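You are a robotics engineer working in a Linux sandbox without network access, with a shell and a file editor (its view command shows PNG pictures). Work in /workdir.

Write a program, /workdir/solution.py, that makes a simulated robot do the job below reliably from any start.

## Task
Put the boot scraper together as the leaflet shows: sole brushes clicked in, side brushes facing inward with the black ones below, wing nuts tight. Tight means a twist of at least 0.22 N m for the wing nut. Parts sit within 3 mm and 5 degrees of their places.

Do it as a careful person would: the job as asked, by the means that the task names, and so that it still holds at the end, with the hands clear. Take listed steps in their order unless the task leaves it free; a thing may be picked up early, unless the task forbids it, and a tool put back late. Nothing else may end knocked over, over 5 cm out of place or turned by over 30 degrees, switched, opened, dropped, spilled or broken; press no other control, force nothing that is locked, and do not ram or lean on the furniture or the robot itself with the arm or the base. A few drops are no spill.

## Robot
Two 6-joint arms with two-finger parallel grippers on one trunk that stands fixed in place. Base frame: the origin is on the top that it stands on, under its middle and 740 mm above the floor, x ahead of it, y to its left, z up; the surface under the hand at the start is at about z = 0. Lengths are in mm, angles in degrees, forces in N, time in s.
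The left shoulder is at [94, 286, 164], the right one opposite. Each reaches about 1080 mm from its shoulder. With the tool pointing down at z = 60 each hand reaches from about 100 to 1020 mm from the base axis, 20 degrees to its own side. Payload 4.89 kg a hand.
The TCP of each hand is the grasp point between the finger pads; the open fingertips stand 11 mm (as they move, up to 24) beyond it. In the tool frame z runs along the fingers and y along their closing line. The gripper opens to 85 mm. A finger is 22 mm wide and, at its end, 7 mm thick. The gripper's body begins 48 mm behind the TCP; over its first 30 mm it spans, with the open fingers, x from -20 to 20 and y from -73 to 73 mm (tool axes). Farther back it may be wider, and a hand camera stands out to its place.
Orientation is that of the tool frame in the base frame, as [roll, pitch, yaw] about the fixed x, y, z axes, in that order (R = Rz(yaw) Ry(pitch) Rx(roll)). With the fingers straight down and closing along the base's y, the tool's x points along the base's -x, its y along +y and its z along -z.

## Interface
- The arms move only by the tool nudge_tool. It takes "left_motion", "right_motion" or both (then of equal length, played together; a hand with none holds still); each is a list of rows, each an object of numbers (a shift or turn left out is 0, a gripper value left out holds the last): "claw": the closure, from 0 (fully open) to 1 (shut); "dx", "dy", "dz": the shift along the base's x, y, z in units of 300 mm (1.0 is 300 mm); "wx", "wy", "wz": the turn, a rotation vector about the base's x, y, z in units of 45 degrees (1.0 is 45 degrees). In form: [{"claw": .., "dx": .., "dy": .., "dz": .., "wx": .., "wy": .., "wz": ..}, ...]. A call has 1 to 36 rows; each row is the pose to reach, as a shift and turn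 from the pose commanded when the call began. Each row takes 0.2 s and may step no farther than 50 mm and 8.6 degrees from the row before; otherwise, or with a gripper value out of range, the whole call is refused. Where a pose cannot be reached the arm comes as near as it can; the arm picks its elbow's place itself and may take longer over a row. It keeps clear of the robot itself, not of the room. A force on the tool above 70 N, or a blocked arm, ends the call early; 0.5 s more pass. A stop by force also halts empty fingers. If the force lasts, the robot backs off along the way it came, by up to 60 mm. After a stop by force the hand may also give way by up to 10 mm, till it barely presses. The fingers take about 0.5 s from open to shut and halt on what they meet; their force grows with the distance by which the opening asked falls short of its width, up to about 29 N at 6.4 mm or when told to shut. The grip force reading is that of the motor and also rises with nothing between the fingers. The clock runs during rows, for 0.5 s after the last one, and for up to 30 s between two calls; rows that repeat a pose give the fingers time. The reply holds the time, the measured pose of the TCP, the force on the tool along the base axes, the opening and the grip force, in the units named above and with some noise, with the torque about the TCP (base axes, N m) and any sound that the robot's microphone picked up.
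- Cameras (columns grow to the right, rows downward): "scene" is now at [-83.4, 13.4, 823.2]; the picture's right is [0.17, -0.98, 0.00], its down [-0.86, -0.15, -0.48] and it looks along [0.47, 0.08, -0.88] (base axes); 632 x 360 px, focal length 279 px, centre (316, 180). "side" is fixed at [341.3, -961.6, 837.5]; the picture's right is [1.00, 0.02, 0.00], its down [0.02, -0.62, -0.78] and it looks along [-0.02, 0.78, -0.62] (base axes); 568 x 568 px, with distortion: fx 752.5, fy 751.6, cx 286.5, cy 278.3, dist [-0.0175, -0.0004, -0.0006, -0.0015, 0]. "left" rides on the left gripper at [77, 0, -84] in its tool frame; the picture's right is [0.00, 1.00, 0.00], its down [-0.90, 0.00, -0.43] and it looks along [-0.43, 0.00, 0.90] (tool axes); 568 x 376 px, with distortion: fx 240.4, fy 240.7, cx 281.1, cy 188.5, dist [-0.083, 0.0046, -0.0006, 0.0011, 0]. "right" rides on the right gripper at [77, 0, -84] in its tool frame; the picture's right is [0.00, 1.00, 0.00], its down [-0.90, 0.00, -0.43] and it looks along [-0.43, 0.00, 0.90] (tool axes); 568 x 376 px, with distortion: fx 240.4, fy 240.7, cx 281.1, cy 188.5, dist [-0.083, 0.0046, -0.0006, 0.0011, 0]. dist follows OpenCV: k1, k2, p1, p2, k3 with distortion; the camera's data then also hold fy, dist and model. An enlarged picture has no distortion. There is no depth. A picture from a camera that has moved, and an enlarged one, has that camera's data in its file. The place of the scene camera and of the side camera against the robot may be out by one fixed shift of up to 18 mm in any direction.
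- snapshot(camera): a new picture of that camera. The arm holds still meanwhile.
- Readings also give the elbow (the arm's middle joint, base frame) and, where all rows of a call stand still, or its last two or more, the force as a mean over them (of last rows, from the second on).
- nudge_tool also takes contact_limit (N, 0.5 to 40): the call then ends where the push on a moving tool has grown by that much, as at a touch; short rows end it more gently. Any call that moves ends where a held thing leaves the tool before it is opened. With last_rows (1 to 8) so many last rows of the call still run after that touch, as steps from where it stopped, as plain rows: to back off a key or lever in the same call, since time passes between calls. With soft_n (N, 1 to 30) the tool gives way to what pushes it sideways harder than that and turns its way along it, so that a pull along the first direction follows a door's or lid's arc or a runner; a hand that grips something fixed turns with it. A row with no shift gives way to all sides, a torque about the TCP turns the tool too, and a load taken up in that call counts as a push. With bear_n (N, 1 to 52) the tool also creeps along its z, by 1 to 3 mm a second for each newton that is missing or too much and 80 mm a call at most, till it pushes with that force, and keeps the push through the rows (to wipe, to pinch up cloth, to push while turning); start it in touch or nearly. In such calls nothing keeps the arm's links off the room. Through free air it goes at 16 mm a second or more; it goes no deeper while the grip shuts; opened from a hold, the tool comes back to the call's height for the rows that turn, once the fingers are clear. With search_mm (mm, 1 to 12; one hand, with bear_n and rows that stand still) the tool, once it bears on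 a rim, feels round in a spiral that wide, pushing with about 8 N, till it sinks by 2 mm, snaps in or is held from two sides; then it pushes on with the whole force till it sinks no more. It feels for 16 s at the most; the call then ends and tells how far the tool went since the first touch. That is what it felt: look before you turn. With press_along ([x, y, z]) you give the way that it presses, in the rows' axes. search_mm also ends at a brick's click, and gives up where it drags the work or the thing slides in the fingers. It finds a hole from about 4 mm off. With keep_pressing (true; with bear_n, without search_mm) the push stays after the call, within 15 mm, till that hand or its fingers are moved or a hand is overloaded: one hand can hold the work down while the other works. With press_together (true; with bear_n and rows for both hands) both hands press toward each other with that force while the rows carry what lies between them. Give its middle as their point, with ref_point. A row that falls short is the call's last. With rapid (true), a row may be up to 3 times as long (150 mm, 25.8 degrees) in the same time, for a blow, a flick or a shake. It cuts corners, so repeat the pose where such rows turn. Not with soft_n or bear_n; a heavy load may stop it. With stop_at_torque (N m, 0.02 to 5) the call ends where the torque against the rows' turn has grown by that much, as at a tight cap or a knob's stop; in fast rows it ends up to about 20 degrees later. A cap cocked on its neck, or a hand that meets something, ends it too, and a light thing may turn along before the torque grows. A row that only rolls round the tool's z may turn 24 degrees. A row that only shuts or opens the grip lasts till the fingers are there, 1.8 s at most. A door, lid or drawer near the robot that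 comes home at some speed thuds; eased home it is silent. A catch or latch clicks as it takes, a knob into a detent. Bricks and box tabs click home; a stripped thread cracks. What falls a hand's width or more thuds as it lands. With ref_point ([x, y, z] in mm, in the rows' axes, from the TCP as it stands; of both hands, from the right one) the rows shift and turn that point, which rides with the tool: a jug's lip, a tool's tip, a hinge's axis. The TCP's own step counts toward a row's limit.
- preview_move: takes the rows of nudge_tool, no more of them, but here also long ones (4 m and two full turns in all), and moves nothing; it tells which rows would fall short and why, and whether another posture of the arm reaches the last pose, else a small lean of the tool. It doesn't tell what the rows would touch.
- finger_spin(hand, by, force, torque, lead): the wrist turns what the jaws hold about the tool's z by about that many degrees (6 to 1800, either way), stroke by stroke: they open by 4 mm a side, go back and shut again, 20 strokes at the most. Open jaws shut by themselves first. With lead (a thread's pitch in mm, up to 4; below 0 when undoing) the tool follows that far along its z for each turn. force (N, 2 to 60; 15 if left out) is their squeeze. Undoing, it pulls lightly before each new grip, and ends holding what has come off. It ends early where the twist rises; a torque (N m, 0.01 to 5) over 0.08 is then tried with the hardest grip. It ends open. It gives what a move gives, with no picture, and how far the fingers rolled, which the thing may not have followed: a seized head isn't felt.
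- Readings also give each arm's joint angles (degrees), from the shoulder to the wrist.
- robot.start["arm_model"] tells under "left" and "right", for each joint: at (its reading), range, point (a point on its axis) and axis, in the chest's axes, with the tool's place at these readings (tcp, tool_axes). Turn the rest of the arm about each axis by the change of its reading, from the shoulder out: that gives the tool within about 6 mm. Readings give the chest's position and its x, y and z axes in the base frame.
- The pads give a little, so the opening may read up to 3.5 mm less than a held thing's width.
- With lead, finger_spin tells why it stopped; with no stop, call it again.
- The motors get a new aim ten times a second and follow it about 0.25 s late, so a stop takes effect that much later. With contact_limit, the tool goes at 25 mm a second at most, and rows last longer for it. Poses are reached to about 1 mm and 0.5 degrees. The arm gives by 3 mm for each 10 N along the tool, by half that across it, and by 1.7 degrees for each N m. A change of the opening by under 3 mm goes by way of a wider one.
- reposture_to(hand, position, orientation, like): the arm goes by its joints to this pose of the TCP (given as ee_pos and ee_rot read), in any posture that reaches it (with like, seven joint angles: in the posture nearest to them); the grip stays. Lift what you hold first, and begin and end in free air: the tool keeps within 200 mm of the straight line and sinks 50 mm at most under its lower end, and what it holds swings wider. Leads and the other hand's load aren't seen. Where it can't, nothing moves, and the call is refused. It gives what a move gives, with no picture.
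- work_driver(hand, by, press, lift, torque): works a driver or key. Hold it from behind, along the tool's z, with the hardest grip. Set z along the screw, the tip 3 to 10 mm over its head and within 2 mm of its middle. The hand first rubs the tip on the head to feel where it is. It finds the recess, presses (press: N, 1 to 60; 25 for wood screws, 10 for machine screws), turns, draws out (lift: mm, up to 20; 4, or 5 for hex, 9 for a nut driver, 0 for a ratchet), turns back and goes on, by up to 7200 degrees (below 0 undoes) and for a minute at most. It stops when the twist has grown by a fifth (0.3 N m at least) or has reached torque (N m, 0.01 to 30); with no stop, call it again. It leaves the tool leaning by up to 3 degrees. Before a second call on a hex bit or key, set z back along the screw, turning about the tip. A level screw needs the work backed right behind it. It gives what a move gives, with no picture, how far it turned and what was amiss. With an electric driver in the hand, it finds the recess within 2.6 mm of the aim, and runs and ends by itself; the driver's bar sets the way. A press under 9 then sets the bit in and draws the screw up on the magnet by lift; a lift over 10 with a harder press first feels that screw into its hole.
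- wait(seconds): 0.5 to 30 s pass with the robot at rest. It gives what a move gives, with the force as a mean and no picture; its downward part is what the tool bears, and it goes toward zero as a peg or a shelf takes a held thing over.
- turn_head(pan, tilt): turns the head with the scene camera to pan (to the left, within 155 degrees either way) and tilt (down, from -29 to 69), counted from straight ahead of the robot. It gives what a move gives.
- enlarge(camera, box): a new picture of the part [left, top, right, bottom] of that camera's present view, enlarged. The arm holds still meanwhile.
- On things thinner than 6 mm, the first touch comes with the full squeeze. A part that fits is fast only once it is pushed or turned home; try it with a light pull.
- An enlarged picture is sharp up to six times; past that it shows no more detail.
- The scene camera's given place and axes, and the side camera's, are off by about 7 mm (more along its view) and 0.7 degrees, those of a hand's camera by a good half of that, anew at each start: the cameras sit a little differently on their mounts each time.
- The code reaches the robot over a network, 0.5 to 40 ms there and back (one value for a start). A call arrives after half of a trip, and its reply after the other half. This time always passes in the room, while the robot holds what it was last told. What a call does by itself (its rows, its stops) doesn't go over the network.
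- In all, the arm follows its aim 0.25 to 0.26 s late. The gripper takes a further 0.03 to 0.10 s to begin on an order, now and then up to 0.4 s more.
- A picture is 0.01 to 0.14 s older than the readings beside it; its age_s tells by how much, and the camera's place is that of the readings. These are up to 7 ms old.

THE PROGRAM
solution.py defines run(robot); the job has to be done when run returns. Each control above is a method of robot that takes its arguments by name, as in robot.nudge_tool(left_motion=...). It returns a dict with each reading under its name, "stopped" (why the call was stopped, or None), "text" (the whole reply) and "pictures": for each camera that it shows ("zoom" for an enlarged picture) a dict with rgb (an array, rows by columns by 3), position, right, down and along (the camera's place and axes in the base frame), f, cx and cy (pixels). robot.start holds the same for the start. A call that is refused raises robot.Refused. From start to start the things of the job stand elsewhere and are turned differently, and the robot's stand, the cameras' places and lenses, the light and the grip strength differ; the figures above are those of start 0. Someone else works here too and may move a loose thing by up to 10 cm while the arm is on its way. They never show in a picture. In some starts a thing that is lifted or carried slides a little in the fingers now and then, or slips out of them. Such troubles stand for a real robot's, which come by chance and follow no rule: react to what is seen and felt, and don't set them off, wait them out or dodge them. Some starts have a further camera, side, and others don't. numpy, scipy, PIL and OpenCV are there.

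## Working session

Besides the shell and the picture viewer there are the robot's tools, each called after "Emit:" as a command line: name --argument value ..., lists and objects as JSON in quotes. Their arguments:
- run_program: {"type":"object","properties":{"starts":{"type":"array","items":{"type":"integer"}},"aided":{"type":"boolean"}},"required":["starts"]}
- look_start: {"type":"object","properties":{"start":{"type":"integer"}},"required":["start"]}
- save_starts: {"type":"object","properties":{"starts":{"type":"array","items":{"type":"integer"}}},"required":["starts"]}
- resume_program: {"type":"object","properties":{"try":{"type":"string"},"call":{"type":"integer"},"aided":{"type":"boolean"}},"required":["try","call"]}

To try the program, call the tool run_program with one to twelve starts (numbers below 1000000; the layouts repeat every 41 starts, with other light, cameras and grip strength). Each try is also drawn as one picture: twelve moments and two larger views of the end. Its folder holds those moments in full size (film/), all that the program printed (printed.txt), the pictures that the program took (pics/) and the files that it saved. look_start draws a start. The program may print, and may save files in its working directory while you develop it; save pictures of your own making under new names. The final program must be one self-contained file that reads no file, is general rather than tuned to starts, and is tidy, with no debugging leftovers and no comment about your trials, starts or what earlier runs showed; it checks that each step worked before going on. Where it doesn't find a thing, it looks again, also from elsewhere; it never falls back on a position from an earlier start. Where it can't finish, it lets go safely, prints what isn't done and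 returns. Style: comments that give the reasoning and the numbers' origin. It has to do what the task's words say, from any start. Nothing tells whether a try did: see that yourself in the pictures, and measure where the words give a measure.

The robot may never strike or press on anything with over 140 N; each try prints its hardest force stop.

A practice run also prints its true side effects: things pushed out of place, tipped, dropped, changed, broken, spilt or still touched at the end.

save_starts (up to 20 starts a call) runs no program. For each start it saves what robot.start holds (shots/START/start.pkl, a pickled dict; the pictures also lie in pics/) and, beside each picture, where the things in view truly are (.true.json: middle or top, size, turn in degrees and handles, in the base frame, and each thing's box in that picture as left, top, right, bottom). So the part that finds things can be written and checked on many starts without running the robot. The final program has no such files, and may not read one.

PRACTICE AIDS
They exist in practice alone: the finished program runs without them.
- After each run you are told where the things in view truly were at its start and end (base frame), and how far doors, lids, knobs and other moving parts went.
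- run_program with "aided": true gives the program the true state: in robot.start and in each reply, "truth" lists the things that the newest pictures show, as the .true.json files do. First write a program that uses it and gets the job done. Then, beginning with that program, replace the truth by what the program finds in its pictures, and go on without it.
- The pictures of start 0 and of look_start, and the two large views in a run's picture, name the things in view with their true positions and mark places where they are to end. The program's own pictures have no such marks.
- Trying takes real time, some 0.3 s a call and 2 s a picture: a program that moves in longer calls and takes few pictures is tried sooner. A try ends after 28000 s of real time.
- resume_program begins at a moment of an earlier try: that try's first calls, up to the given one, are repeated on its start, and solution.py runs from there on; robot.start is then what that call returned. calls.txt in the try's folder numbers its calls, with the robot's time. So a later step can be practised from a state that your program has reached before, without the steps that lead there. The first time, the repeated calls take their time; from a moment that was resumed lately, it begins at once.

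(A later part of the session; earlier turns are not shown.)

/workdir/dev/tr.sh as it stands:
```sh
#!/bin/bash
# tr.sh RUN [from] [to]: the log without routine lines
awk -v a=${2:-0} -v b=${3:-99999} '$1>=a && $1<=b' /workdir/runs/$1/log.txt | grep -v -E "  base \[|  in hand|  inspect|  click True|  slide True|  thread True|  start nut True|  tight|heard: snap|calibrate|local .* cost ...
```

Emit:
run_program --starts '[246,248,250,251,252,254,255,256,257,259,261,262]' --aided true

```text
start 246: the program ran to its end; ended at 1279 s after 758 calls; force stops 0; side effects: none; picture: runs/035_start246/film.png
truly, at the start (base frame, mm): scraper base middle [263.0, 124.0, 50.0], turned -90.0 degrees; scraper bar middle [418.0, 242.0, 21.0], turned -94.0 degrees; stiff side brush middle [271.0, 364.0, 13.0], turned -34.0 degrees; soft side brush middle [521.0, 453.0, 13.0], turned 170.0 degrees; stiff side brush middle [297.0, -140.0, 13.0], turned 91.0 degrees; soft side brush middle [255.0, -59.0, 13.0], turned -86.0 degrees; spacer sleeve middle [456.0, 175.0, 14.0], turned 67.0 degrees; spacer sleeve middle [394.0, 345.0, 14.0], turned 56.0 degrees; spacer sleeve middle [420.0, -71.0, 14.0], turned 32.0 degrees; spacer sleeve middle [368.0, -279.0, 14.0], turned -115.0 degrees; sole brush middle [307.0, 525.0, 18.0], turned -136.0 degrees; sole brush middle [236.0, -225.0, 18.0], turned -79.0 degrees; wing nut middle [425.0, 405.0, 10.0], turned 134.0 degrees; wing nut middle [441.0, 511.0, 10.0], turned 24.0 degrees; wing nut middle [442.0, 101.0, 10.0], turned 128.0 degrees; wing nut middle [547.0, -215.0, 10.0], turned 149.0 degrees
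truly, at the end (base frame, mm): scraper base middle [263.0, 124.0, 50.0], turned -90.0 degrees; scraper bar middle [181.0, 124.0, 34.0], turned 90.0 degrees; stiff side brush middle [278.0, 42.0, 54.0], turned 90.0 degrees; soft side brush middle [277.0, 42.0, 80.0], turned 90.0 degrees; stiff side brush middle [277.0, 205.0, 54.0], turned -90.0 degrees; soft side brush middle [277.0, 206.0, 80.0], turned -89.0 degrees; spacer sleeve middle [327.0, 219.0, 27.0], turned 65.0 degrees; spacer sleeve middle [227.0, 30.0, 27.0], turned 65.0 degrees; spacer sleeve middle [327.0, 29.0, 27.0], turned 25.0 degrees; spacer sleeve middle [226.0, 219.0, 27.0], turned -75.0 degrees; sole brush middle [283.0, 93.0, 31.0], turned -90.0 degrees; sole brush middle [283.0, 155.0, 31.0], turned -90.0 degrees; wing nut middle [327.0, 219.0, 103.0], turned -54.0 degrees; wing nut middle [227.0, 219.0, 103.0], turned -161.0 degrees; wing nut middle [327.0, 29.0, 103.0], turned -98.0 degrees; wing nut middle [227.0, 29.0, 103.0], turned -58.0 degrees
The boot scraper is put together.

start 248: the program ran to its end; ended at 1507 s after 894 calls; force stops 0; side effects: none; picture: runs/035_start248/film.png
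truly, at the start (base frame, mm): scraper base middle [316.0, 83.0, 50.0], turned -89.0 degrees; scraper bar middle [484.0, 16.0, 21.0], turned -93.0 degrees; stiff side brush middle [362.0, 257.0, 13.0], turned -84.0 degrees; soft side brush middle [419.0, 384.0, 13.0], turned 83.0 degrees; stiff side brush middle [336.0, -168.0, 13.0], turned 90.0 degrees; soft side brush middle [325.0, -98.0, 13.0], turned 90.0 degrees; spacer sleeve middle [615.0, 374.0, 14.0], turned 40.0 degrees; spacer sleeve middle [611.0, 452.0, 14.0], turned 27.0 degrees; spacer sleeve middle [581.0, -172.0, 14.0], turned 74.0 degrees; spacer sleeve middle [462.0, -98.0, 14.0], turned -1.0 degrees; sole brush middle [248.0, 438.0, 18.0], turned -41.0 degrees; sole brush middle [364.0, -263.0, 18.0], turned -79.0 degrees; wing nut middle [467.0, 156.0, 10.0], turned 128.0 degrees; wing nut middle [340.0, 487.0, 10.0], turned -101.0 degrees; wing nut middle [547.0, -285.0, 10.0], turned -6.0 degrees; wing nut middle [500.0, -236.0, 10.0], turned -44.0 degrees
truly, at the end (base frame, mm): scraper base middle [315.0, 83.0, 50.0], turned -89.0 degrees; scraper bar middle [234.0, 83.0, 34.0], turned -89.0 degrees; stiff side brush middle [329.0, 165.0, 54.0], turned -89.0 degrees; soft side brush middle [328.0, 166.0, 80.0], turned -89.0 degrees; stiff side brush middle [330.0, 1.0, 54.0], turned 91.0 degrees; soft side brush middle [330.0, 1.0, 80.0], turned 91.0 degrees; spacer sleeve middle [280.0, -12.0, 27.0], turned 79.0 degrees; spacer sleeve middle [379.0, -11.0, 27.0], turned 72.0 degrees; spacer sleeve middle [378.0, 178.0, 27.0], turned 76.0 degrees; spacer sleeve middle [278.0, 177.0, 27.0], turned -8.0 degrees; sole brush middle [336.0, 52.0, 31.0], turned -89.0 degrees; sole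 brush middle [335.0, 114.0, 31.0], turned -90.0 degrees; wing nut middle [378.0, 179.0, 103.0], turned -75.0 degrees; wing nut middle [278.0, 178.0, 103.0], turned 170.0 degrees; wing nut middle [280.0, -12.0, 103.0], turned 149.0 degrees; wing nut middle [380.0, -11.0, 103.0], turned 155.0 degrees
The boot scraper is put together.

start 250: the program ran to its end; ended at 1761 s after 1038 calls; force stops 0; side effects: none; picture: runs/035_start250/film.png
truly, at the start (base frame, mm): scraper base middle [325.0, 280.0, 50.0], turned -90.0 degrees; scraper bar middle [468.0, 175.0, 21.0], turned 102.0 degrees; stiff side brush middle [296.0, 494.0, 13.0], turned 87.0 degrees; soft side brush middle [340.0, 577.0, 13.0], turned -94.0 degrees; stiff side brush middle [100.0, 138.0, 13.0], turned -72.0 degrees; soft side brush middle [325.0, 79.0, 13.0], turned 105.0 degrees; spacer sleeve middle [612.0, 530.0, 14.0], turned -18.0 degrees; spacer sleeve middle [202.0, 569.0, 14.0], turned -156.0 degrees; spacer sleeve middle [397.0, 3.0, 14.0], turned 125.0 degrees; spacer sleeve middle [451.0, 36.0, 14.0], turned -72.0 degrees; sole brush middle [412.0, 683.0, 18.0], turned 78.0 degrees; sole brush middle [366.0, -64.0, 18.0], turned -96.0 degrees; wing nut middle [459.0, 435.0, 10.0], turned -72.0 degrees; wing nut middle [466.0, 557.0, 10.0], turned -37.0 degrees; wing nut middle [560.0, 27.0, 10.0], turned 52.0 degrees; wing nut middle [617.0, -30.0, 10.0], turned -87.0 degrees
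truly, at the end (base frame, mm): scraper base middle [325.0, 280.0, 50.0], turned -90.0 degrees; scraper bar middle [243.0, 280.0, 34.0], turned 90.0 degrees; stiff side brush middle [338.0, 198.0, 54.0], turned 90.0 degrees; soft side brush middle [338.0, 362.0, 80.0], turned -90.0 degrees; stiff side brush middle [340.0, 362.0, 54.0], turned -91.0 degrees; soft side brush middle [339.0, 198.0, 80.0], turned 90.0 degrees; spacer sleeve middle [289.0, 375.0, 27.0], turned -72.0 degrees; spacer sleeve middle [389.0, 185.0, 27.0], turned -157.0 degrees; spacer sleeve middle [389.0, 375.0, 27.0], turned 116.0 degrees; spacer sleeve middle [288.0, 185.0, 27.0], turned -67.0 degrees; sole brush middle [345.0, 249.0, 31.0], turned -90.0 degrees; sole brush middle [345.0, 311.0, 31.0], turned -90.0 degrees; wing nut middle [389.0, 185.0, 103.0], turned 74.0 degrees; wing nut middle [289.0, 185.0, 103.0], turned 92.0 degrees; wing nut middle [289.0, 375.0, 103.0], turned -38.0 degrees; wing nut middle [389.0, 375.0, 103.0], turned 70.0 degrees
The boot scraper is put together.

start 251: the program ran to its end; ended at 1380 s after 831 calls; force stops 0; side effects: none; picture: runs/035_start251/film.png
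truly, at the start (base frame, mm): scraper base middle [354.0, 284.0, 50.0], turned -90.0 degrees; scraper bar middle [570.0, 591.0, 21.0], turned -7.0 degrees; stiff side brush middle [349.0, 454.0, 13.0], turned -86.0 degrees; soft side brush middle [387.0, 543.0, 13.0], turned -84.0 degrees; stiff side brush middle [233.0, 14.0, 13.0], turned -101.0 degrees; soft side brush middle [334.0, 107.0, 13.0], turned 95.0 degrees; spacer sleeve middle [355.0, 664.0, 14.0], turned 173.0 degrees; spacer sleeve middle [221.0, 694.0, 14.0], turned 126.0 degrees; spacer sleeve middle [497.0, 329.0, 14.0], turned 2.0 degrees; spacer sleeve middle [430.0, -38.0, 14.0], turned -84.0 degrees; sole brush middle [208.0, 559.0, 18.0], turned -96.0 degrees; sole brush middle [290.0, -81.0, 18.0], turned -87.0 degrees; wing nut middle [493.0, 261.0, 10.0], turned -177.0 degrees; wing nut middle [570.0, 658.0, 10.0], turned 24.0 degrees; wing nut middle [486.0, 32.0, 10.0], turned 147.0 degrees; wing nut middle [553.0, 0.0, 10.0], turned -112.0 degrees
truly, at the end (base frame, mm): scraper base middle [352.0, 285.0, 50.0], turned -90.0 degrees; scraper bar middle [271.0, 284.0, 34.0], turned -90.0 degrees; stiff side brush middle [367.0, 203.0, 54.0], turned 90.0 degrees; soft side brush middle [366.0, 367.0, 80.0], turned -90.0 degrees; stiff side brush middle [366.0, 367.0, 54.0], turned -90.0 degrees; soft side brush middle [367.0, 202.0, 80.0], turned 90.0 degrees; spacer sleeve middle [316.0, 190.0, 27.0], turned 172.0 degrees; spacer sleeve middle [316.0, 379.0, 27.0], turned -148.0 degrees; spacer sleeve middle [416.0, 190.0, 27.0], turned 3.0 degrees; spacer sleeve middle [416.0, 380.0, 27.0], turned -79.0 degrees; sole brush middle [373.0, 254.0, 31.0], turned 90.0 degrees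; sole brush middle [372.0, 316.0, 31.0], turned -90.0 degrees; wing nut middle [317.0, 190.0, 103.0], turned 8.0 degrees; wing nut middle [316.0, 380.0, 103.0], turned -157.0 degrees; wing nut middle [417.0, 190.0, 103.0], turned -2.0 degrees; wing nut middle [416.0, 380.0, 103.0], turned 38.0 degrees
The boot scraper is put together.

start 252: the program ran to its end; ended at 1341 s after 785 calls; force stops 0; side effects: none; picture: runs/035_start252/film.png
truly, at the start (base frame, mm): scraper base middle [297.0, 68.0, 50.0], turned -90.0 degrees; scraper bar middle [461.0, 168.0, 21.0], turned 78.0 degrees; stiff side brush middle [289.0, 262.0, 13.0], turned -98.0 degrees; soft side brush middle [240.0, 358.0, 13.0], turned -89.0 degrees; stiff side brush middle [289.0, -190.0, 13.0], turned -87.0 degrees; soft side brush middle [300.0, -112.0, 13.0], turned 89.0 degrees; spacer sleeve middle [401.0, 304.0, 14.0], turned -144.0 degrees; spacer sleeve middle [232.0, 421.0, 14.0], turned -100.0 degrees; spacer sleeve middle [489.0, -96.0, 14.0], turned -63.0 degrees; spacer sleeve middle [347.0, -281.0, 14.0], turned -54.0 degrees; sole brush middle [390.0, 433.0, 18.0], turned -81.0 degrees; sole brush middle [238.0, -279.0, 18.0], turned -98.0 degrees; wing nut middle [418.0, 362.0, 10.0], turned -65.0 degrees; wing nut middle [556.0, 364.0, 10.0], turned -12.0 degrees; wing nut middle [412.0, -229.0, 10.0], turned -44.0 degrees; wing nut middle [444.0, -167.0, 10.0], turned 175.0 degrees
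truly, at the end (base frame, mm): scraper base middle [296.0, 68.0, 50.0], turned -90.0 degrees; scraper bar middle [215.0, 68.0, 34.0], turned 90.0 degrees; stiff side brush middle [311.0, -14.0, 54.0], turned 90.0 degrees; soft side brush middle [310.0, 150.0, 80.0], turned -90.0 degrees; stiff side brush middle [310.0, 149.0, 54.0], turned -90.0 degrees; soft side brush middle [310.0, -15.0, 80.0], turned 90.0 degrees; spacer sleeve middle [261.0, -27.0, 27.0], turned -141.0 degrees; spacer sleeve middle [360.0, 163.0, 27.0], turned -95.0 degrees; spacer sleeve middle [361.0, -27.0, 27.0], turned -69.0 degrees; spacer sleeve middle [260.0, 162.0, 27.0], turned -51.0 degrees; sole brush middle [316.0, 99.0, 31.0], turned -90.0 degrees; sole brush middle [317.0, 37.0, 31.0], turned 90.0 degrees; wing nut middle [261.0, -27.0, 103.0], turned 88.0 degrees; wing nut middle [361.0, -27.0, 103.0], turned 151.0 degrees; wing nut middle [360.0, 163.0, 103.0], turned -179.0 degrees; wing nut middle [260.0, 163.0, 103.0], turned -27.0 degrees
The boot scraper is put together.

start 254: the program ran to its end; ended at 1523 s after 892 calls; force stops 1, the hardest at 70 N; side effects: none; picture: runs/035_start254/film.png
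truly, at the start (base frame, mm): scraper base middle [304.0, 86.0, 50.0], turned 7.0 degrees; scraper bar middle [476.0, 65.0, 21.0], turned -79.0 degrees; stiff side brush middle [265.0, 250.0, 13.0], turned -83.0 degrees; soft side brush middle [294.0, 359.0, 13.0], turned -67.0 degrees; stiff side brush middle [353.0, -172.0, 13.0], turned 88.0 degrees; soft side brush middle [295.0, -88.0, 13.0], turned 98.0 degrees; spacer sleeve middle [487.0, 162.0, 14.0], turned 73.0 degrees; spacer sleeve middle [451.0, 423.0, 14.0], turned 174.0 degrees; spacer sleeve middle [479.0, -68.0, 14.0], turned -152.0 degrees; spacer sleeve middle [586.0, -233.0, 14.0], turned -38.0 degrees; sole brush middle [407.0, 505.0, 18.0], turned 80.0 degrees; sole brush middle [220.0, -283.0, 18.0], turned -79.0 degrees; wing nut middle [538.0, 457.0, 10.0], turned 5.0 degrees; wing nut middle [499.0, 356.0, 10.0], turned -133.0 degrees; wing nut middle [348.0, -269.0, 10.0], turned -127.0 degrees; wing nut middle [629.0, -212.0, 10.0], turned -97.0 degrees
truly, at the end (base frame, mm): scraper base middle [303.0, 85.0, 50.0], turned 7.0 degrees; scraper bar middle [312.0, 5.0, 34.0], turned 7.0 degrees; stiff side brush middle [383.0, 109.0, 54.0], turned -173.0 degrees; soft side brush middle [220.0, 90.0, 80.0], turned 7.0 degrees; stiff side brush middle [220.0, 89.0, 54.0], turned 6.0 degrees; soft side brush middle [383.0, 109.0, 80.0], turned -173.0 degrees; spacer sleeve middle [401.0, 62.0, 27.0], turned 79.0 degrees; spacer sleeve middle [202.0, 137.0, 27.0], turned -130.0 degrees; spacer sleeve middle [389.0, 160.0, 27.0], turned -66.0 degrees; sole brush middle [332.0, 109.0, 31.0], turned 7.0 degrees; sole brush middle [270.0, 101.0, 31.0], turned 7.0 degrees; wing nut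 middle [201.0, 137.0, 103.0], turned -38.0 degrees; wing nut middle [390.0, 160.0, 103.0], turned 32.0 degrees; wing nut middle [402.0, 61.0, 103.0], turned 76.0 degrees; wing nut middle [213.0, 38.0, 103.0], turned 74.0 degrees
The boot scraper is put together.

start 255: the program ran to its end; ended at 1317 s after 771 calls; force stops 0; side effects: none; picture: runs/035_start255/film.png
truly, at the start (base frame, mm): scraper base middle [260.0, 125.0, 50.0], turned -89.0 degrees; scraper bar middle [388.0, 175.0, 21.0], turned -92.0 degrees; stiff side brush middle [269.0, 333.0, 13.0], turned -86.0 degrees; soft side brush middle [280.0, 457.0, 13.0], turned -119.0 degrees; stiff side brush middle [286.0, -128.0, 13.0], turned 92.0 degrees; soft side brush middle [242.0, -49.0, 13.0], turned 96.0 degrees; spacer sleeve middle [448.0, 154.0, 14.0], turned -115.0 degrees; spacer sleeve middle [443.0, 98.0, 14.0], turned -65.0 degrees; spacer sleeve middle [562.0, -198.0, 14.0], turned -161.0 degrees; spacer sleeve middle [543.0, -152.0, 14.0], turned -104.0 degrees; sole brush middle [549.0, 467.0, 18.0], turned -63.0 degrees; sole brush middle [298.0, -235.0, 18.0], turned -90.0 degrees; wing nut middle [396.0, 492.0, 10.0], turned 130.0 degrees; wing nut middle [393.0, 312.0, 10.0], turned 72.0 degrees; wing nut middle [441.0, 46.0, 10.0], turned -80.0 degrees; wing nut middle [361.0, -63.0, 10.0], turned -127.0 degrees
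truly, at the end (base frame, mm): scraper base middle [259.0, 124.0, 50.0], turned -89.0 degrees; scraper bar middle [178.0, 124.0, 34.0], turned -89.0 degrees; stiff side brush middle [273.0, 207.0, 54.0], turned -89.0 degrees; soft side brush middle [272.0, 207.0, 80.0], turned -89.0 degrees; stiff side brush middle [275.0, 43.0, 54.0], turned 90.0 degrees; soft side brush middle [275.0, 43.0, 80.0], turned 91.0 degrees; spacer sleeve middle [324.0, 30.0, 27.0], turned -112.0 degrees; spacer sleeve middle [225.0, 30.0, 27.0], turned -66.0 degrees; spacer sleeve middle [323.0, 221.0, 27.0], turned -166.0 degrees; spacer sleeve middle [223.0, 219.0, 27.0], turned -102.0 degrees; sole brush middle [279.0, 156.0, 31.0], turned -90.0 degrees; sole brush middle [280.0, 94.0, 31.0], turned 91.0 degrees; wing nut middle [222.0, 219.0, 103.0], turned -119.0 degrees; wing nut middle [225.0, 29.0, 103.0], turned -115.0 degrees; wing nut middle [322.0, 220.0, 103.0], turned 81.0 degrees; wing nut middle [325.0, 30.0, 103.0], turned 56.0 degrees
The boot scraper is put together.

start 256: the program ran to its end; ended at 1623 s after 951 calls; force stops 0; side effects: none; picture: runs/035_start256/film.png
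truly, at the start (base frame, mm): scraper base middle [317.0, 87.0, 50.0], turned -89.0 degrees; scraper bar middle [453.0, 111.0, 21.0], turned -90.0 degrees; stiff side brush middle [310.0, 262.0, 13.0], turned -87.0 degrees; soft side brush middle [242.0, 371.0, 13.0], turned -76.0 degrees; stiff side brush middle [308.0, -171.0, 13.0], turned 90.0 degrees; soft side brush middle [312.0, -91.0, 13.0], turned 90.0 degrees; spacer sleeve middle [455.0, 268.0, 14.0], turned 124.0 degrees; spacer sleeve middle [626.0, 339.0, 14.0], turned -7.0 degrees; spacer sleeve middle [433.0, -224.0, 14.0], turned -126.0 degrees; spacer sleeve middle [445.0, -103.0, 14.0], turned -142.0 degrees; sole brush middle [320.0, 465.0, 18.0], turned -91.0 degrees; sole brush middle [270.0, -249.0, 18.0], turned -106.0 degrees; wing nut middle [374.0, 351.0, 10.0], turned 24.0 degrees; wing nut middle [427.0, 335.0, 10.0], turned -104.0 degrees; wing nut middle [551.0, -255.0, 10.0], turned 169.0 degrees; wing nut middle [462.0, -52.0, 10.0], turned 59.0 degrees
truly, at the end (base frame, mm): scraper base middle [317.0, 87.0, 50.0], turned -90.0 degrees; scraper bar middle [236.0, 86.0, 34.0], turned -90.0 degrees; stiff side brush middle [331.0, 169.0, 54.0], turned -89.0 degrees; soft side brush middle [330.0, 169.0, 80.0], turned -90.0 degrees; stiff side brush middle [332.0, 5.0, 54.0], turned 91.0 degrees; soft side brush middle [331.0, 5.0, 80.0], turned 90.0 degrees; spacer sleeve middle [281.0, -8.0, 27.0], turned 117.0 degrees; spacer sleeve middle [381.0, -8.0, 27.0], turned -101.0 degrees; spacer sleeve middle [280.0, 182.0, 27.0], turned -130.0 degrees; spacer sleeve middle [380.0, 183.0, 27.0], turned -147.0 degrees; sole brush middle [336.0, 118.0, 31.0], turned -90.0 degrees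; sole brush middle [337.0, 56.0, 31.0], turned -90.0 degrees; wing nut middle [280.0, 182.0, 103.0], turned 168.0 degrees; wing nut middle [381.0, -8.0, 103.0], turned 49.0 degrees; wing nut middle [380.0, 182.0, 103.0], turned 84.0 degrees; wing nut middle [281.0, -8.0, 103.0], turned -160.0 degrees
The boot scraper is put together.

start 257: the program ran to its end; ended at 1075 s after 599 calls; force stops 0; side effects: none; picture: runs/035_start257/film.png
truly, at the start (base frame, mm): scraper base middle [275.0, 130.0, 50.0], turned -90.0 degrees; scraper bar middle [438.0, 198.0, 21.0], turned -82.0 degrees; stiff side brush middle [222.0, 313.0, 13.0], turned -93.0 degrees; soft side brush middle [275.0, 391.0, 13.0], turned -90.0 degrees; stiff side brush middle [288.0, -141.0, 13.0], turned 90.0 degrees; soft side brush middle [274.0, -55.0, 13.0], turned -90.0 degrees; spacer sleeve middle [398.0, 478.0, 14.0], turned 140.0 degrees; spacer sleeve middle [571.0, 384.0, 14.0], turned 16.0 degrees; spacer sleeve middle [436.0, 91.0, 14.0], turned -104.0 degrees; spacer sleeve middle [429.0, -34.0, 14.0], turned 132.0 degrees; sole brush middle [265.0, 503.0, 18.0], turned -42.0 degrees; sole brush middle [239.0, -227.0, 18.0], turned -97.0 degrees; wing nut middle [414.0, 300.0, 10.0], turned -61.0 degrees; wing nut middle [507.0, 514.0, 10.0], turned 83.0 degrees; wing nut middle [447.0, -110.0, 10.0], turned 72.0 degrees; wing nut middle [357.0, -278.0, 10.0], turned 78.0 degrees
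truly, at the end (base frame, mm): scraper base middle [275.0, 130.0, 50.0], turned -90.0 degrees; scraper bar middle [193.0, 131.0, 34.0], turned -90.0 degrees; stiff side brush middle [222.0, 312.0, 13.0], turned -94.0 degrees; soft side brush middle [275.0, 391.0, 13.0], turned -90.0 degrees; stiff side brush middle [288.0, -147.0, 13.0], turned 90.0 degrees; soft side brush middle [276.0, -46.0, 13.0], turned -94.0 degrees; spacer sleeve middle [339.0, 35.0, 27.0], turned 142.0 degrees; spacer sleeve middle [571.0, 384.0, 14.0], turned 16.0 degrees; spacer sleeve middle [339.0, 225.0, 27.0], turned -116.0 degrees; spacer sleeve middle [238.0, 36.0, 27.0], turned 129.0 degrees; sole brush middle [295.0, 161.0, 31.0], turned 90.0 degrees; sole brush middle [295.0, 99.0, 31.0], turned 90.0 degrees; wing nut middle [414.0, 300.0, 10.0], turned -61.0 degrees; wing nut middle [507.0, 514.0, 10.0], turned 83.0 degrees; wing nut middle [447.0, -110.0, 10.0], turned 72.0 degrees; wing nut middle [357.0, -278.0, 10.0], turned 78.0 degrees
dev limit

start 259: the program ran to its end; ended at 1558 s after 917 calls; force stops 0; side effects: none; picture: runs/035_start259/film.png
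truly, at the start (base frame, mm): scraper base middle [287.0, 76.0, 50.0], turned -94.0 degrees; scraper bar middle [470.0, 81.0, 21.0], turned -93.0 degrees; stiff side brush middle [276.0, 255.0, 13.0], turned -92.0 degrees; soft side brush middle [271.0, 345.0, 13.0], turned -94.0 degrees; stiff side brush middle [297.0, -177.0, 13.0], turned 92.0 degrees; soft side brush middle [288.0, -99.0, 13.0], turned 91.0 degrees; spacer sleeve middle [485.0, 458.0, 14.0], turned 64.0 degrees; spacer sleeve middle [526.0, 334.0, 14.0], turned 125.0 degrees; spacer sleeve middle [520.0, -227.0, 14.0], turned 60.0 degrees; spacer sleeve middle [439.0, -144.0, 14.0], turned 161.0 degrees; sole brush middle [325.0, 416.0, 18.0], turned -90.0 degrees; sole brush middle [254.0, -273.0, 18.0], turned -77.0 degrees; wing nut middle [649.0, 354.0, 10.0], turned 161.0 degrees; wing nut middle [377.0, 486.0, 10.0], turned 154.0 degrees; wing nut middle [394.0, -263.0, 10.0], turned -96.0 degrees; wing nut middle [448.0, -206.0, 10.0], turned 56.0 degrees
truly, at the end (base frame, mm): scraper base middle [286.0, 77.0, 50.0], turned -94.0 degrees; scraper bar middle [205.0, 83.0, 34.0], turned -93.0 degrees; stiff side brush middle [306.0, 158.0, 54.0], turned -94.0 degrees; soft side brush middle [295.0, -7.0, 80.0], turned 86.0 degrees; stiff side brush middle [295.0, -6.0, 54.0], turned 86.0 degrees; soft side brush middle [306.0, 158.0, 80.0], turned -94.0 degrees; spacer sleeve middle [344.0, -22.0, 27.0], turned 109.0 degrees; spacer sleeve middle [245.0, -15.0, 27.0], turned 112.0 degrees; spacer sleeve middle [257.0, 173.0, 27.0], turned 46.0 degrees; spacer sleeve middle [357.0, 168.0, 27.0], turned 152.0 degrees; sole brush middle [308.0, 106.0, 31.0], turned -94.0 degrees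; sole brush middle [304.0, 44.0, 31.0], turned -94.0 degrees; wing nut middle [344.0, -22.0, 103.0], turned -173.0 degrees; wing nut middle [256.0, 174.0, 103.0], turned -22.0 degrees; wing nut middle [356.0, 167.0, 103.0], turned 65.0 degrees; wing nut middle [244.0, -16.0, 103.0], turned -137.0 degrees
The boot scraper is put together.

start 261: the program ran to its end; ended at 1299 s after 826 calls; force stops 0; side effects: none; picture: runs/035_start261/film.png
truly, at the start (base frame, mm): scraper base middle [261.0, 136.0, 50.0], turned -94.0 degrees; scraper bar middle [425.0, 182.0, 21.0], turned -88.0 degrees; stiff side brush middle [275.0, 308.0, 13.0], turned -90.0 degrees; soft side brush middle [289.0, 380.0, 13.0], turned -91.0 degrees; stiff side brush middle [257.0, -131.0, 13.0], turned 92.0 degrees; soft side brush middle [282.0, -37.0, 13.0], turned 88.0 degrees; spacer sleeve middle [442.0, 16.0, 14.0], turned 34.0 degrees; spacer sleeve middle [466.0, 437.0, 14.0], turned 39.0 degrees; spacer sleeve middle [399.0, -135.0, 14.0], turned -37.0 degrees; spacer sleeve middle [593.0, -197.0, 14.0], turned 173.0 degrees; sole brush middle [406.0, 354.0, 18.0], turned -2.0 degrees; sole brush middle [287.0, -221.0, 18.0], turned 109.0 degrees; wing nut middle [484.0, 488.0, 10.0], turned 109.0 degrees; wing nut middle [389.0, 485.0, 10.0], turned 34.0 degrees; wing nut middle [437.0, -54.0, 10.0], turned -19.0 degrees; wing nut middle [447.0, -144.0, 10.0], turned -114.0 degrees
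truly, at the end (base frame, mm): scraper base middle [260.0, 136.0, 50.0], turned -94.0 degrees; scraper bar middle [180.0, 142.0, 34.0], turned -93.0 degrees; stiff side brush middle [280.0, 216.0, 54.0], turned -94.0 degrees; soft side brush middle [279.0, 218.0, 80.0], turned -94.0 degrees; stiff side brush middle [269.0, 54.0, 54.0], turned 87.0 degrees; soft side brush middle [269.0, 53.0, 80.0], turned 87.0 degrees; spacer sleeve middle [319.0, 38.0, 27.0], turned 20.0 degrees; spacer sleeve middle [230.0, 233.0, 27.0], turned 32.0 degrees; spacer sleeve middle [218.0, 44.0, 27.0], turned -34.0 degrees; spacer sleeve middle [330.0, 226.0, 27.0], turned 164.0 degrees; sole brush middle [282.0, 166.0, 31.0], turned 86.0 degrees; sole brush middle [278.0, 104.0, 31.0], turned 87.0 degrees; wing nut middle [230.0, 233.0, 103.0], turned -170.0 degrees; wing nut middle [318.0, 37.0, 103.0], turned -179.0 degrees; wing nut middle [219.0, 43.0, 103.0], turned -130.0 degrees; wing nut middle [330.0, 227.0, 103.0], turned 118.0 degrees
The boot scraper is put together.

start 262: the program ran to its end; ended at 1543 s after 921 calls; force stops 0; side effects: none; picture: runs/035_start262/film.png
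truly, at the start (base frame, mm): scraper base middle [299.0, 174.0, 50.0], turned 172.0 degrees; scraper bar middle [470.0, 154.0, 21.0], turned -92.0 degrees; stiff side brush middle [291.0, 348.0, 13.0], turned -81.0 degrees; soft side brush middle [298.0, 430.0, 13.0], turned 91.0 degrees; stiff side brush middle [322.0, -79.0, 13.0], turned 93.0 degrees; soft side brush middle [270.0, 4.0, 13.0], turned 96.0 degrees; spacer sleeve middle [453.0, 327.0, 14.0], turned -58.0 degrees; spacer sleeve middle [367.0, 604.0, 14.0], turned 27.0 degrees; spacer sleeve middle [502.0, -160.0, 14.0], turned 82.0 degrees; spacer sleeve middle [482.0, -85.0, 14.0], turned -110.0 degrees; sole brush middle [251.0, 553.0, 18.0], turned 40.0 degrees; sole brush middle [310.0, -165.0, 18.0], turned 90.0 degrees; wing nut middle [474.0, 470.0, 10.0], turned 54.0 degrees; wing nut middle [570.0, 492.0, 10.0], turned -115.0 degrees; wing nut middle [615.0, -109.0, 10.0], turned 5.0 degrees; wing nut middle [428.0, -9.0, 10.0], turned -146.0 degrees
truly, at the end (base frame, mm): scraper base middle [298.0, 174.0, 50.0], turned 172.0 degrees; scraper bar middle [310.0, 255.0, 34.0], turned -8.0 degrees; stiff side brush middle [216.0, 172.0, 54.0], turned -9.0 degrees; soft side brush middle [215.0, 171.0, 80.0], turned -9.0 degrees; stiff side brush middle [378.0, 149.0, 54.0], turned 172.0 degrees; soft side brush middle [378.0, 149.0, 80.0], turned 172.0 degrees; spacer sleeve middle [196.0, 125.0, 27.0], turned -64.0 degrees; spacer sleeve middle [209.0, 223.0, 27.0], turned 12.0 degrees; spacer sleeve middle [397.0, 196.0, 27.0], turned 82.0 degrees; spacer sleeve middle [382.0, 97.0, 27.0], turned -106.0 degrees; sole brush middle [265.0, 159.0, 31.0], turned -8.0 degrees; sole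 brush middle [326.0, 150.0, 31.0], turned 172.0 degrees; wing nut middle [397.0, 196.0, 103.0], turned -163.0 degrees; wing nut middle [195.0, 124.0, 103.0], turned -173.0 degrees; wing nut middle [209.0, 223.0, 103.0], turned 160.0 degrees; wing nut middle [383.0, 97.0, 103.0], turned 55.0 degrees
The boot scraper is put together.
```

```bash
cd /workdir; for r in runs/035_*; do echo == $r; grep -E "TROUBLE|  !|SHOVE|PRESSED|END" $r/log.txt | grep -v -E "heard: snap'\] None|held thing left|thud|it sank" | sed -E 's/ +/ /g; s/TROUBLE in/T/' | cut -c1-130 | head -14; done; W=170 dev/tr.sh 035_start257 240 420
```

```text
== runs/035_start246
 132 204 T pick_up : the scraper bar has turned in the fingers
 758 1279 END cpu 93.84 real 2061.75 pics 154
== runs/035_start248
 894 1507 END cpu 139.46 real 2274.07 pics 157
== runs/035_start250
 199 317 T fit : the scraper bar did not go home
 263 432 T fit : the scraper bar did not go home
 314 526 T pick_up : the fingers did not close on the sleeve
 418 724 T line_up : the hand met something
 582 1028 T pick_up : the yellow side brush has slipped out of the fingers
1038 1761 END cpu 147.43 real 2556.42 pics 201
== runs/035_start251
 831 1380 END cpu 103.97 real 2136.29 pics 162
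== runs/035_start252
 399 713 T fit : the yellow side brush did not go home
 785 1341 END cpu 105.67 real 2113.49 pics 158
== runs/035_start254
 137 222 ! [] stopped in row 4 (left hand): the force on the tool passed its limit at 70 N (the readings are from after the stop);
 139 224 T pick_up : what the fingers hold does not come up like a sole brush
 249 445 T pick_up : the fingers did not close on the sleeve
 892 1523 END cpu 125.45 real 2279.93 pics 175
== runs/035_start255
 771 1317 END cpu 107.00 real 2007.65 pics 148
== runs/035_start256
 381 643 T pick_up : the black side brush has slipped out of the fingers
 413 720 T put_down : the black side brush has slipped out of the fingers
 504 888 T line_up : the yellow side brush has slid in the fingers
 951 1623 END cpu 154.96 real 2387.78 pics 188
== runs/035_start257
 90 124 T locate_base : the sole brush has slipped out of the fingers
 152 242 T put_down : the sole brush has slipped out of the fingers
 233 409 T look_closely : the sole brush is not where it seemed to be
 286 502 T look_closely : the sole brush is not where it seemed to be
 468 839 T fit : the scraper bar did not go home
 599 1075 T pick_up : no clear way for the left arm
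 599 1075 T pick_up : no clear way for the left arm
 599 1075 T pick_up : no clear way for the left arm
 599 1075 T pick_up : no clear way for the left arm
 599 1075 T pick_up : no clear way for the left arm
 599 1075 T pick_up : no clear way for the left arm
 599 1075 T pick_up : no clear way for the left arm
 599 1075 T pick_up : no clear way for the left arm
 599 1075 END cpu 335.92 real 1758.31 pics 230
== runs/035_start259
 259 435 T pick_up : the fingers did not close on the sleeve
 411 680 T fit : the yellow side brush did not go home
 417 693 T put_down : the yellow side brush has slipped out of the fingers
 917 1558 END cpu 141.22 real 2364.35 pics 181
== runs/035_start261
 826 1299 END cpu 90.67 real 2078.64 pics 154
== runs/035_start262
 90 113 T pick_up : the sole brush has slipped out of the fingers
 229 359 T fit : the scraper bar did not go home
 366 613 T inspect : the sleeve is not where it was
 921 1543 END cpu 121.58 real 2314.88 pics 178
 241 421 round [ 344.8 -541. ] 120 []
 251 441 round [273.8 130. ] 170 ['*U.sole b (267 -22 z5 y179) 0.52 t-e [24.5 74.1] dz 2.8 yaw 0.8 tilt 42']
 277 488 known ['sole bru (465 -196 z0 y178) 0.92', '*U.sole b (313 -583 z0 y78) 0.28']
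 277 488 CLOSE *U.sole b (313 -583 z0 y78) 0.28
 286 502 round [ 312.9 -582.7] 45 []
 286 502 T look_closely : the sole brush is not where it seemed to be
 286 502 search sole brush [ 312.9 -582.7]
 296 516 round [ 312.9 -582.7] 120 []
 306 537 round [273.8 130. ] 170 ['*U.sole b (267 -22 z8 y179) 0.52 t-e [25.3 74.3] dz 0.2 yaw 0.7 tilt 42', '*U.sole b (247 291 z49 y177) 0.37 true-est [-13.6 386.5] dz 
 332 581 known ['sole bru (470 -196 z0 y1) 0.93', '*sole bru (242 -101 z0 y175) 0.56']
 332 581 CLOSE *sole bru (242 -101 z0 y175) 0.56
 340 592 round [ 242.5 -100.9] 45 ['*sole bru (242 -102 z0 y177) 0.96 t-e [ 1.5 -5.6] dz 8.0 yaw 2.9 tilt 42', '*U.sole b (252 -58 z24 y180) 0.51 true-est [10.6 38.3] dz 
 340 592 PICK right sole bru (470 -196 z0 y1) 0.93 o 52 cost 0
 365 637 FITTED sole brush (-31, 21)
 365 637 PICK left sole bru (242 -102 z0 y177) 0.96 o 52 cost 103.10
 382 687 PUT *sole bru (470 -196 z0 y0) 1.00
 382 687 CLOSE *sole bru (470 -196 z0 y0) 1.00
 391 699 round [ 470. -196.] 45 ['*sole bru (464 -198 z0 y0) 0.90 t-e [-0.5 -2.9] dz 0.0 yaw 0.7 tilt 0']
 391 699 PICK left sole bru (464 -198 z0 y0) 0.90 o 52 cost 0
 417 749 FITTED sole brush (31, 21)
 417 749 PICK right scraper (437 197 z0 y98) 1.00 o 30 cost 0
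```

```bash
cd /workdir; wc -l src/*.py; cat dev/build.sh; ls runs | tail -15
```

```text
    24 src/p0_head.py
    95 src/p1_geom.py
   126 src/p2_room.py
   139 src/p3_picture.py
   334 src/p4_hand.py
   158 src/p5_things.py
   265 src/p6_find.py
   144 src/p7_fit.py
   277 src/p8_grip.py
   306 src/p90_look.py
   364 src/p91_handle.py
   117 src/p92_job.py
  2349 total
#!/bin/bash
# usage: build.sh [tail.py]
cd /workdir/src; cat p[0-9]*.py > /workdir/dev/main.py
cp /workdir/dev/main.py /workdir/solution.py
if [ -n "$1" ]; then cat /workdir/dev/$1 >> /workdir/solution.py; fi
033_start253
033_start260
034_start231
035_start246
035_start248
035_start250
035_start251
035_start252
035_start254
035_start255
035_start256
035_start257
035_start259
035_start261
035_start262
```

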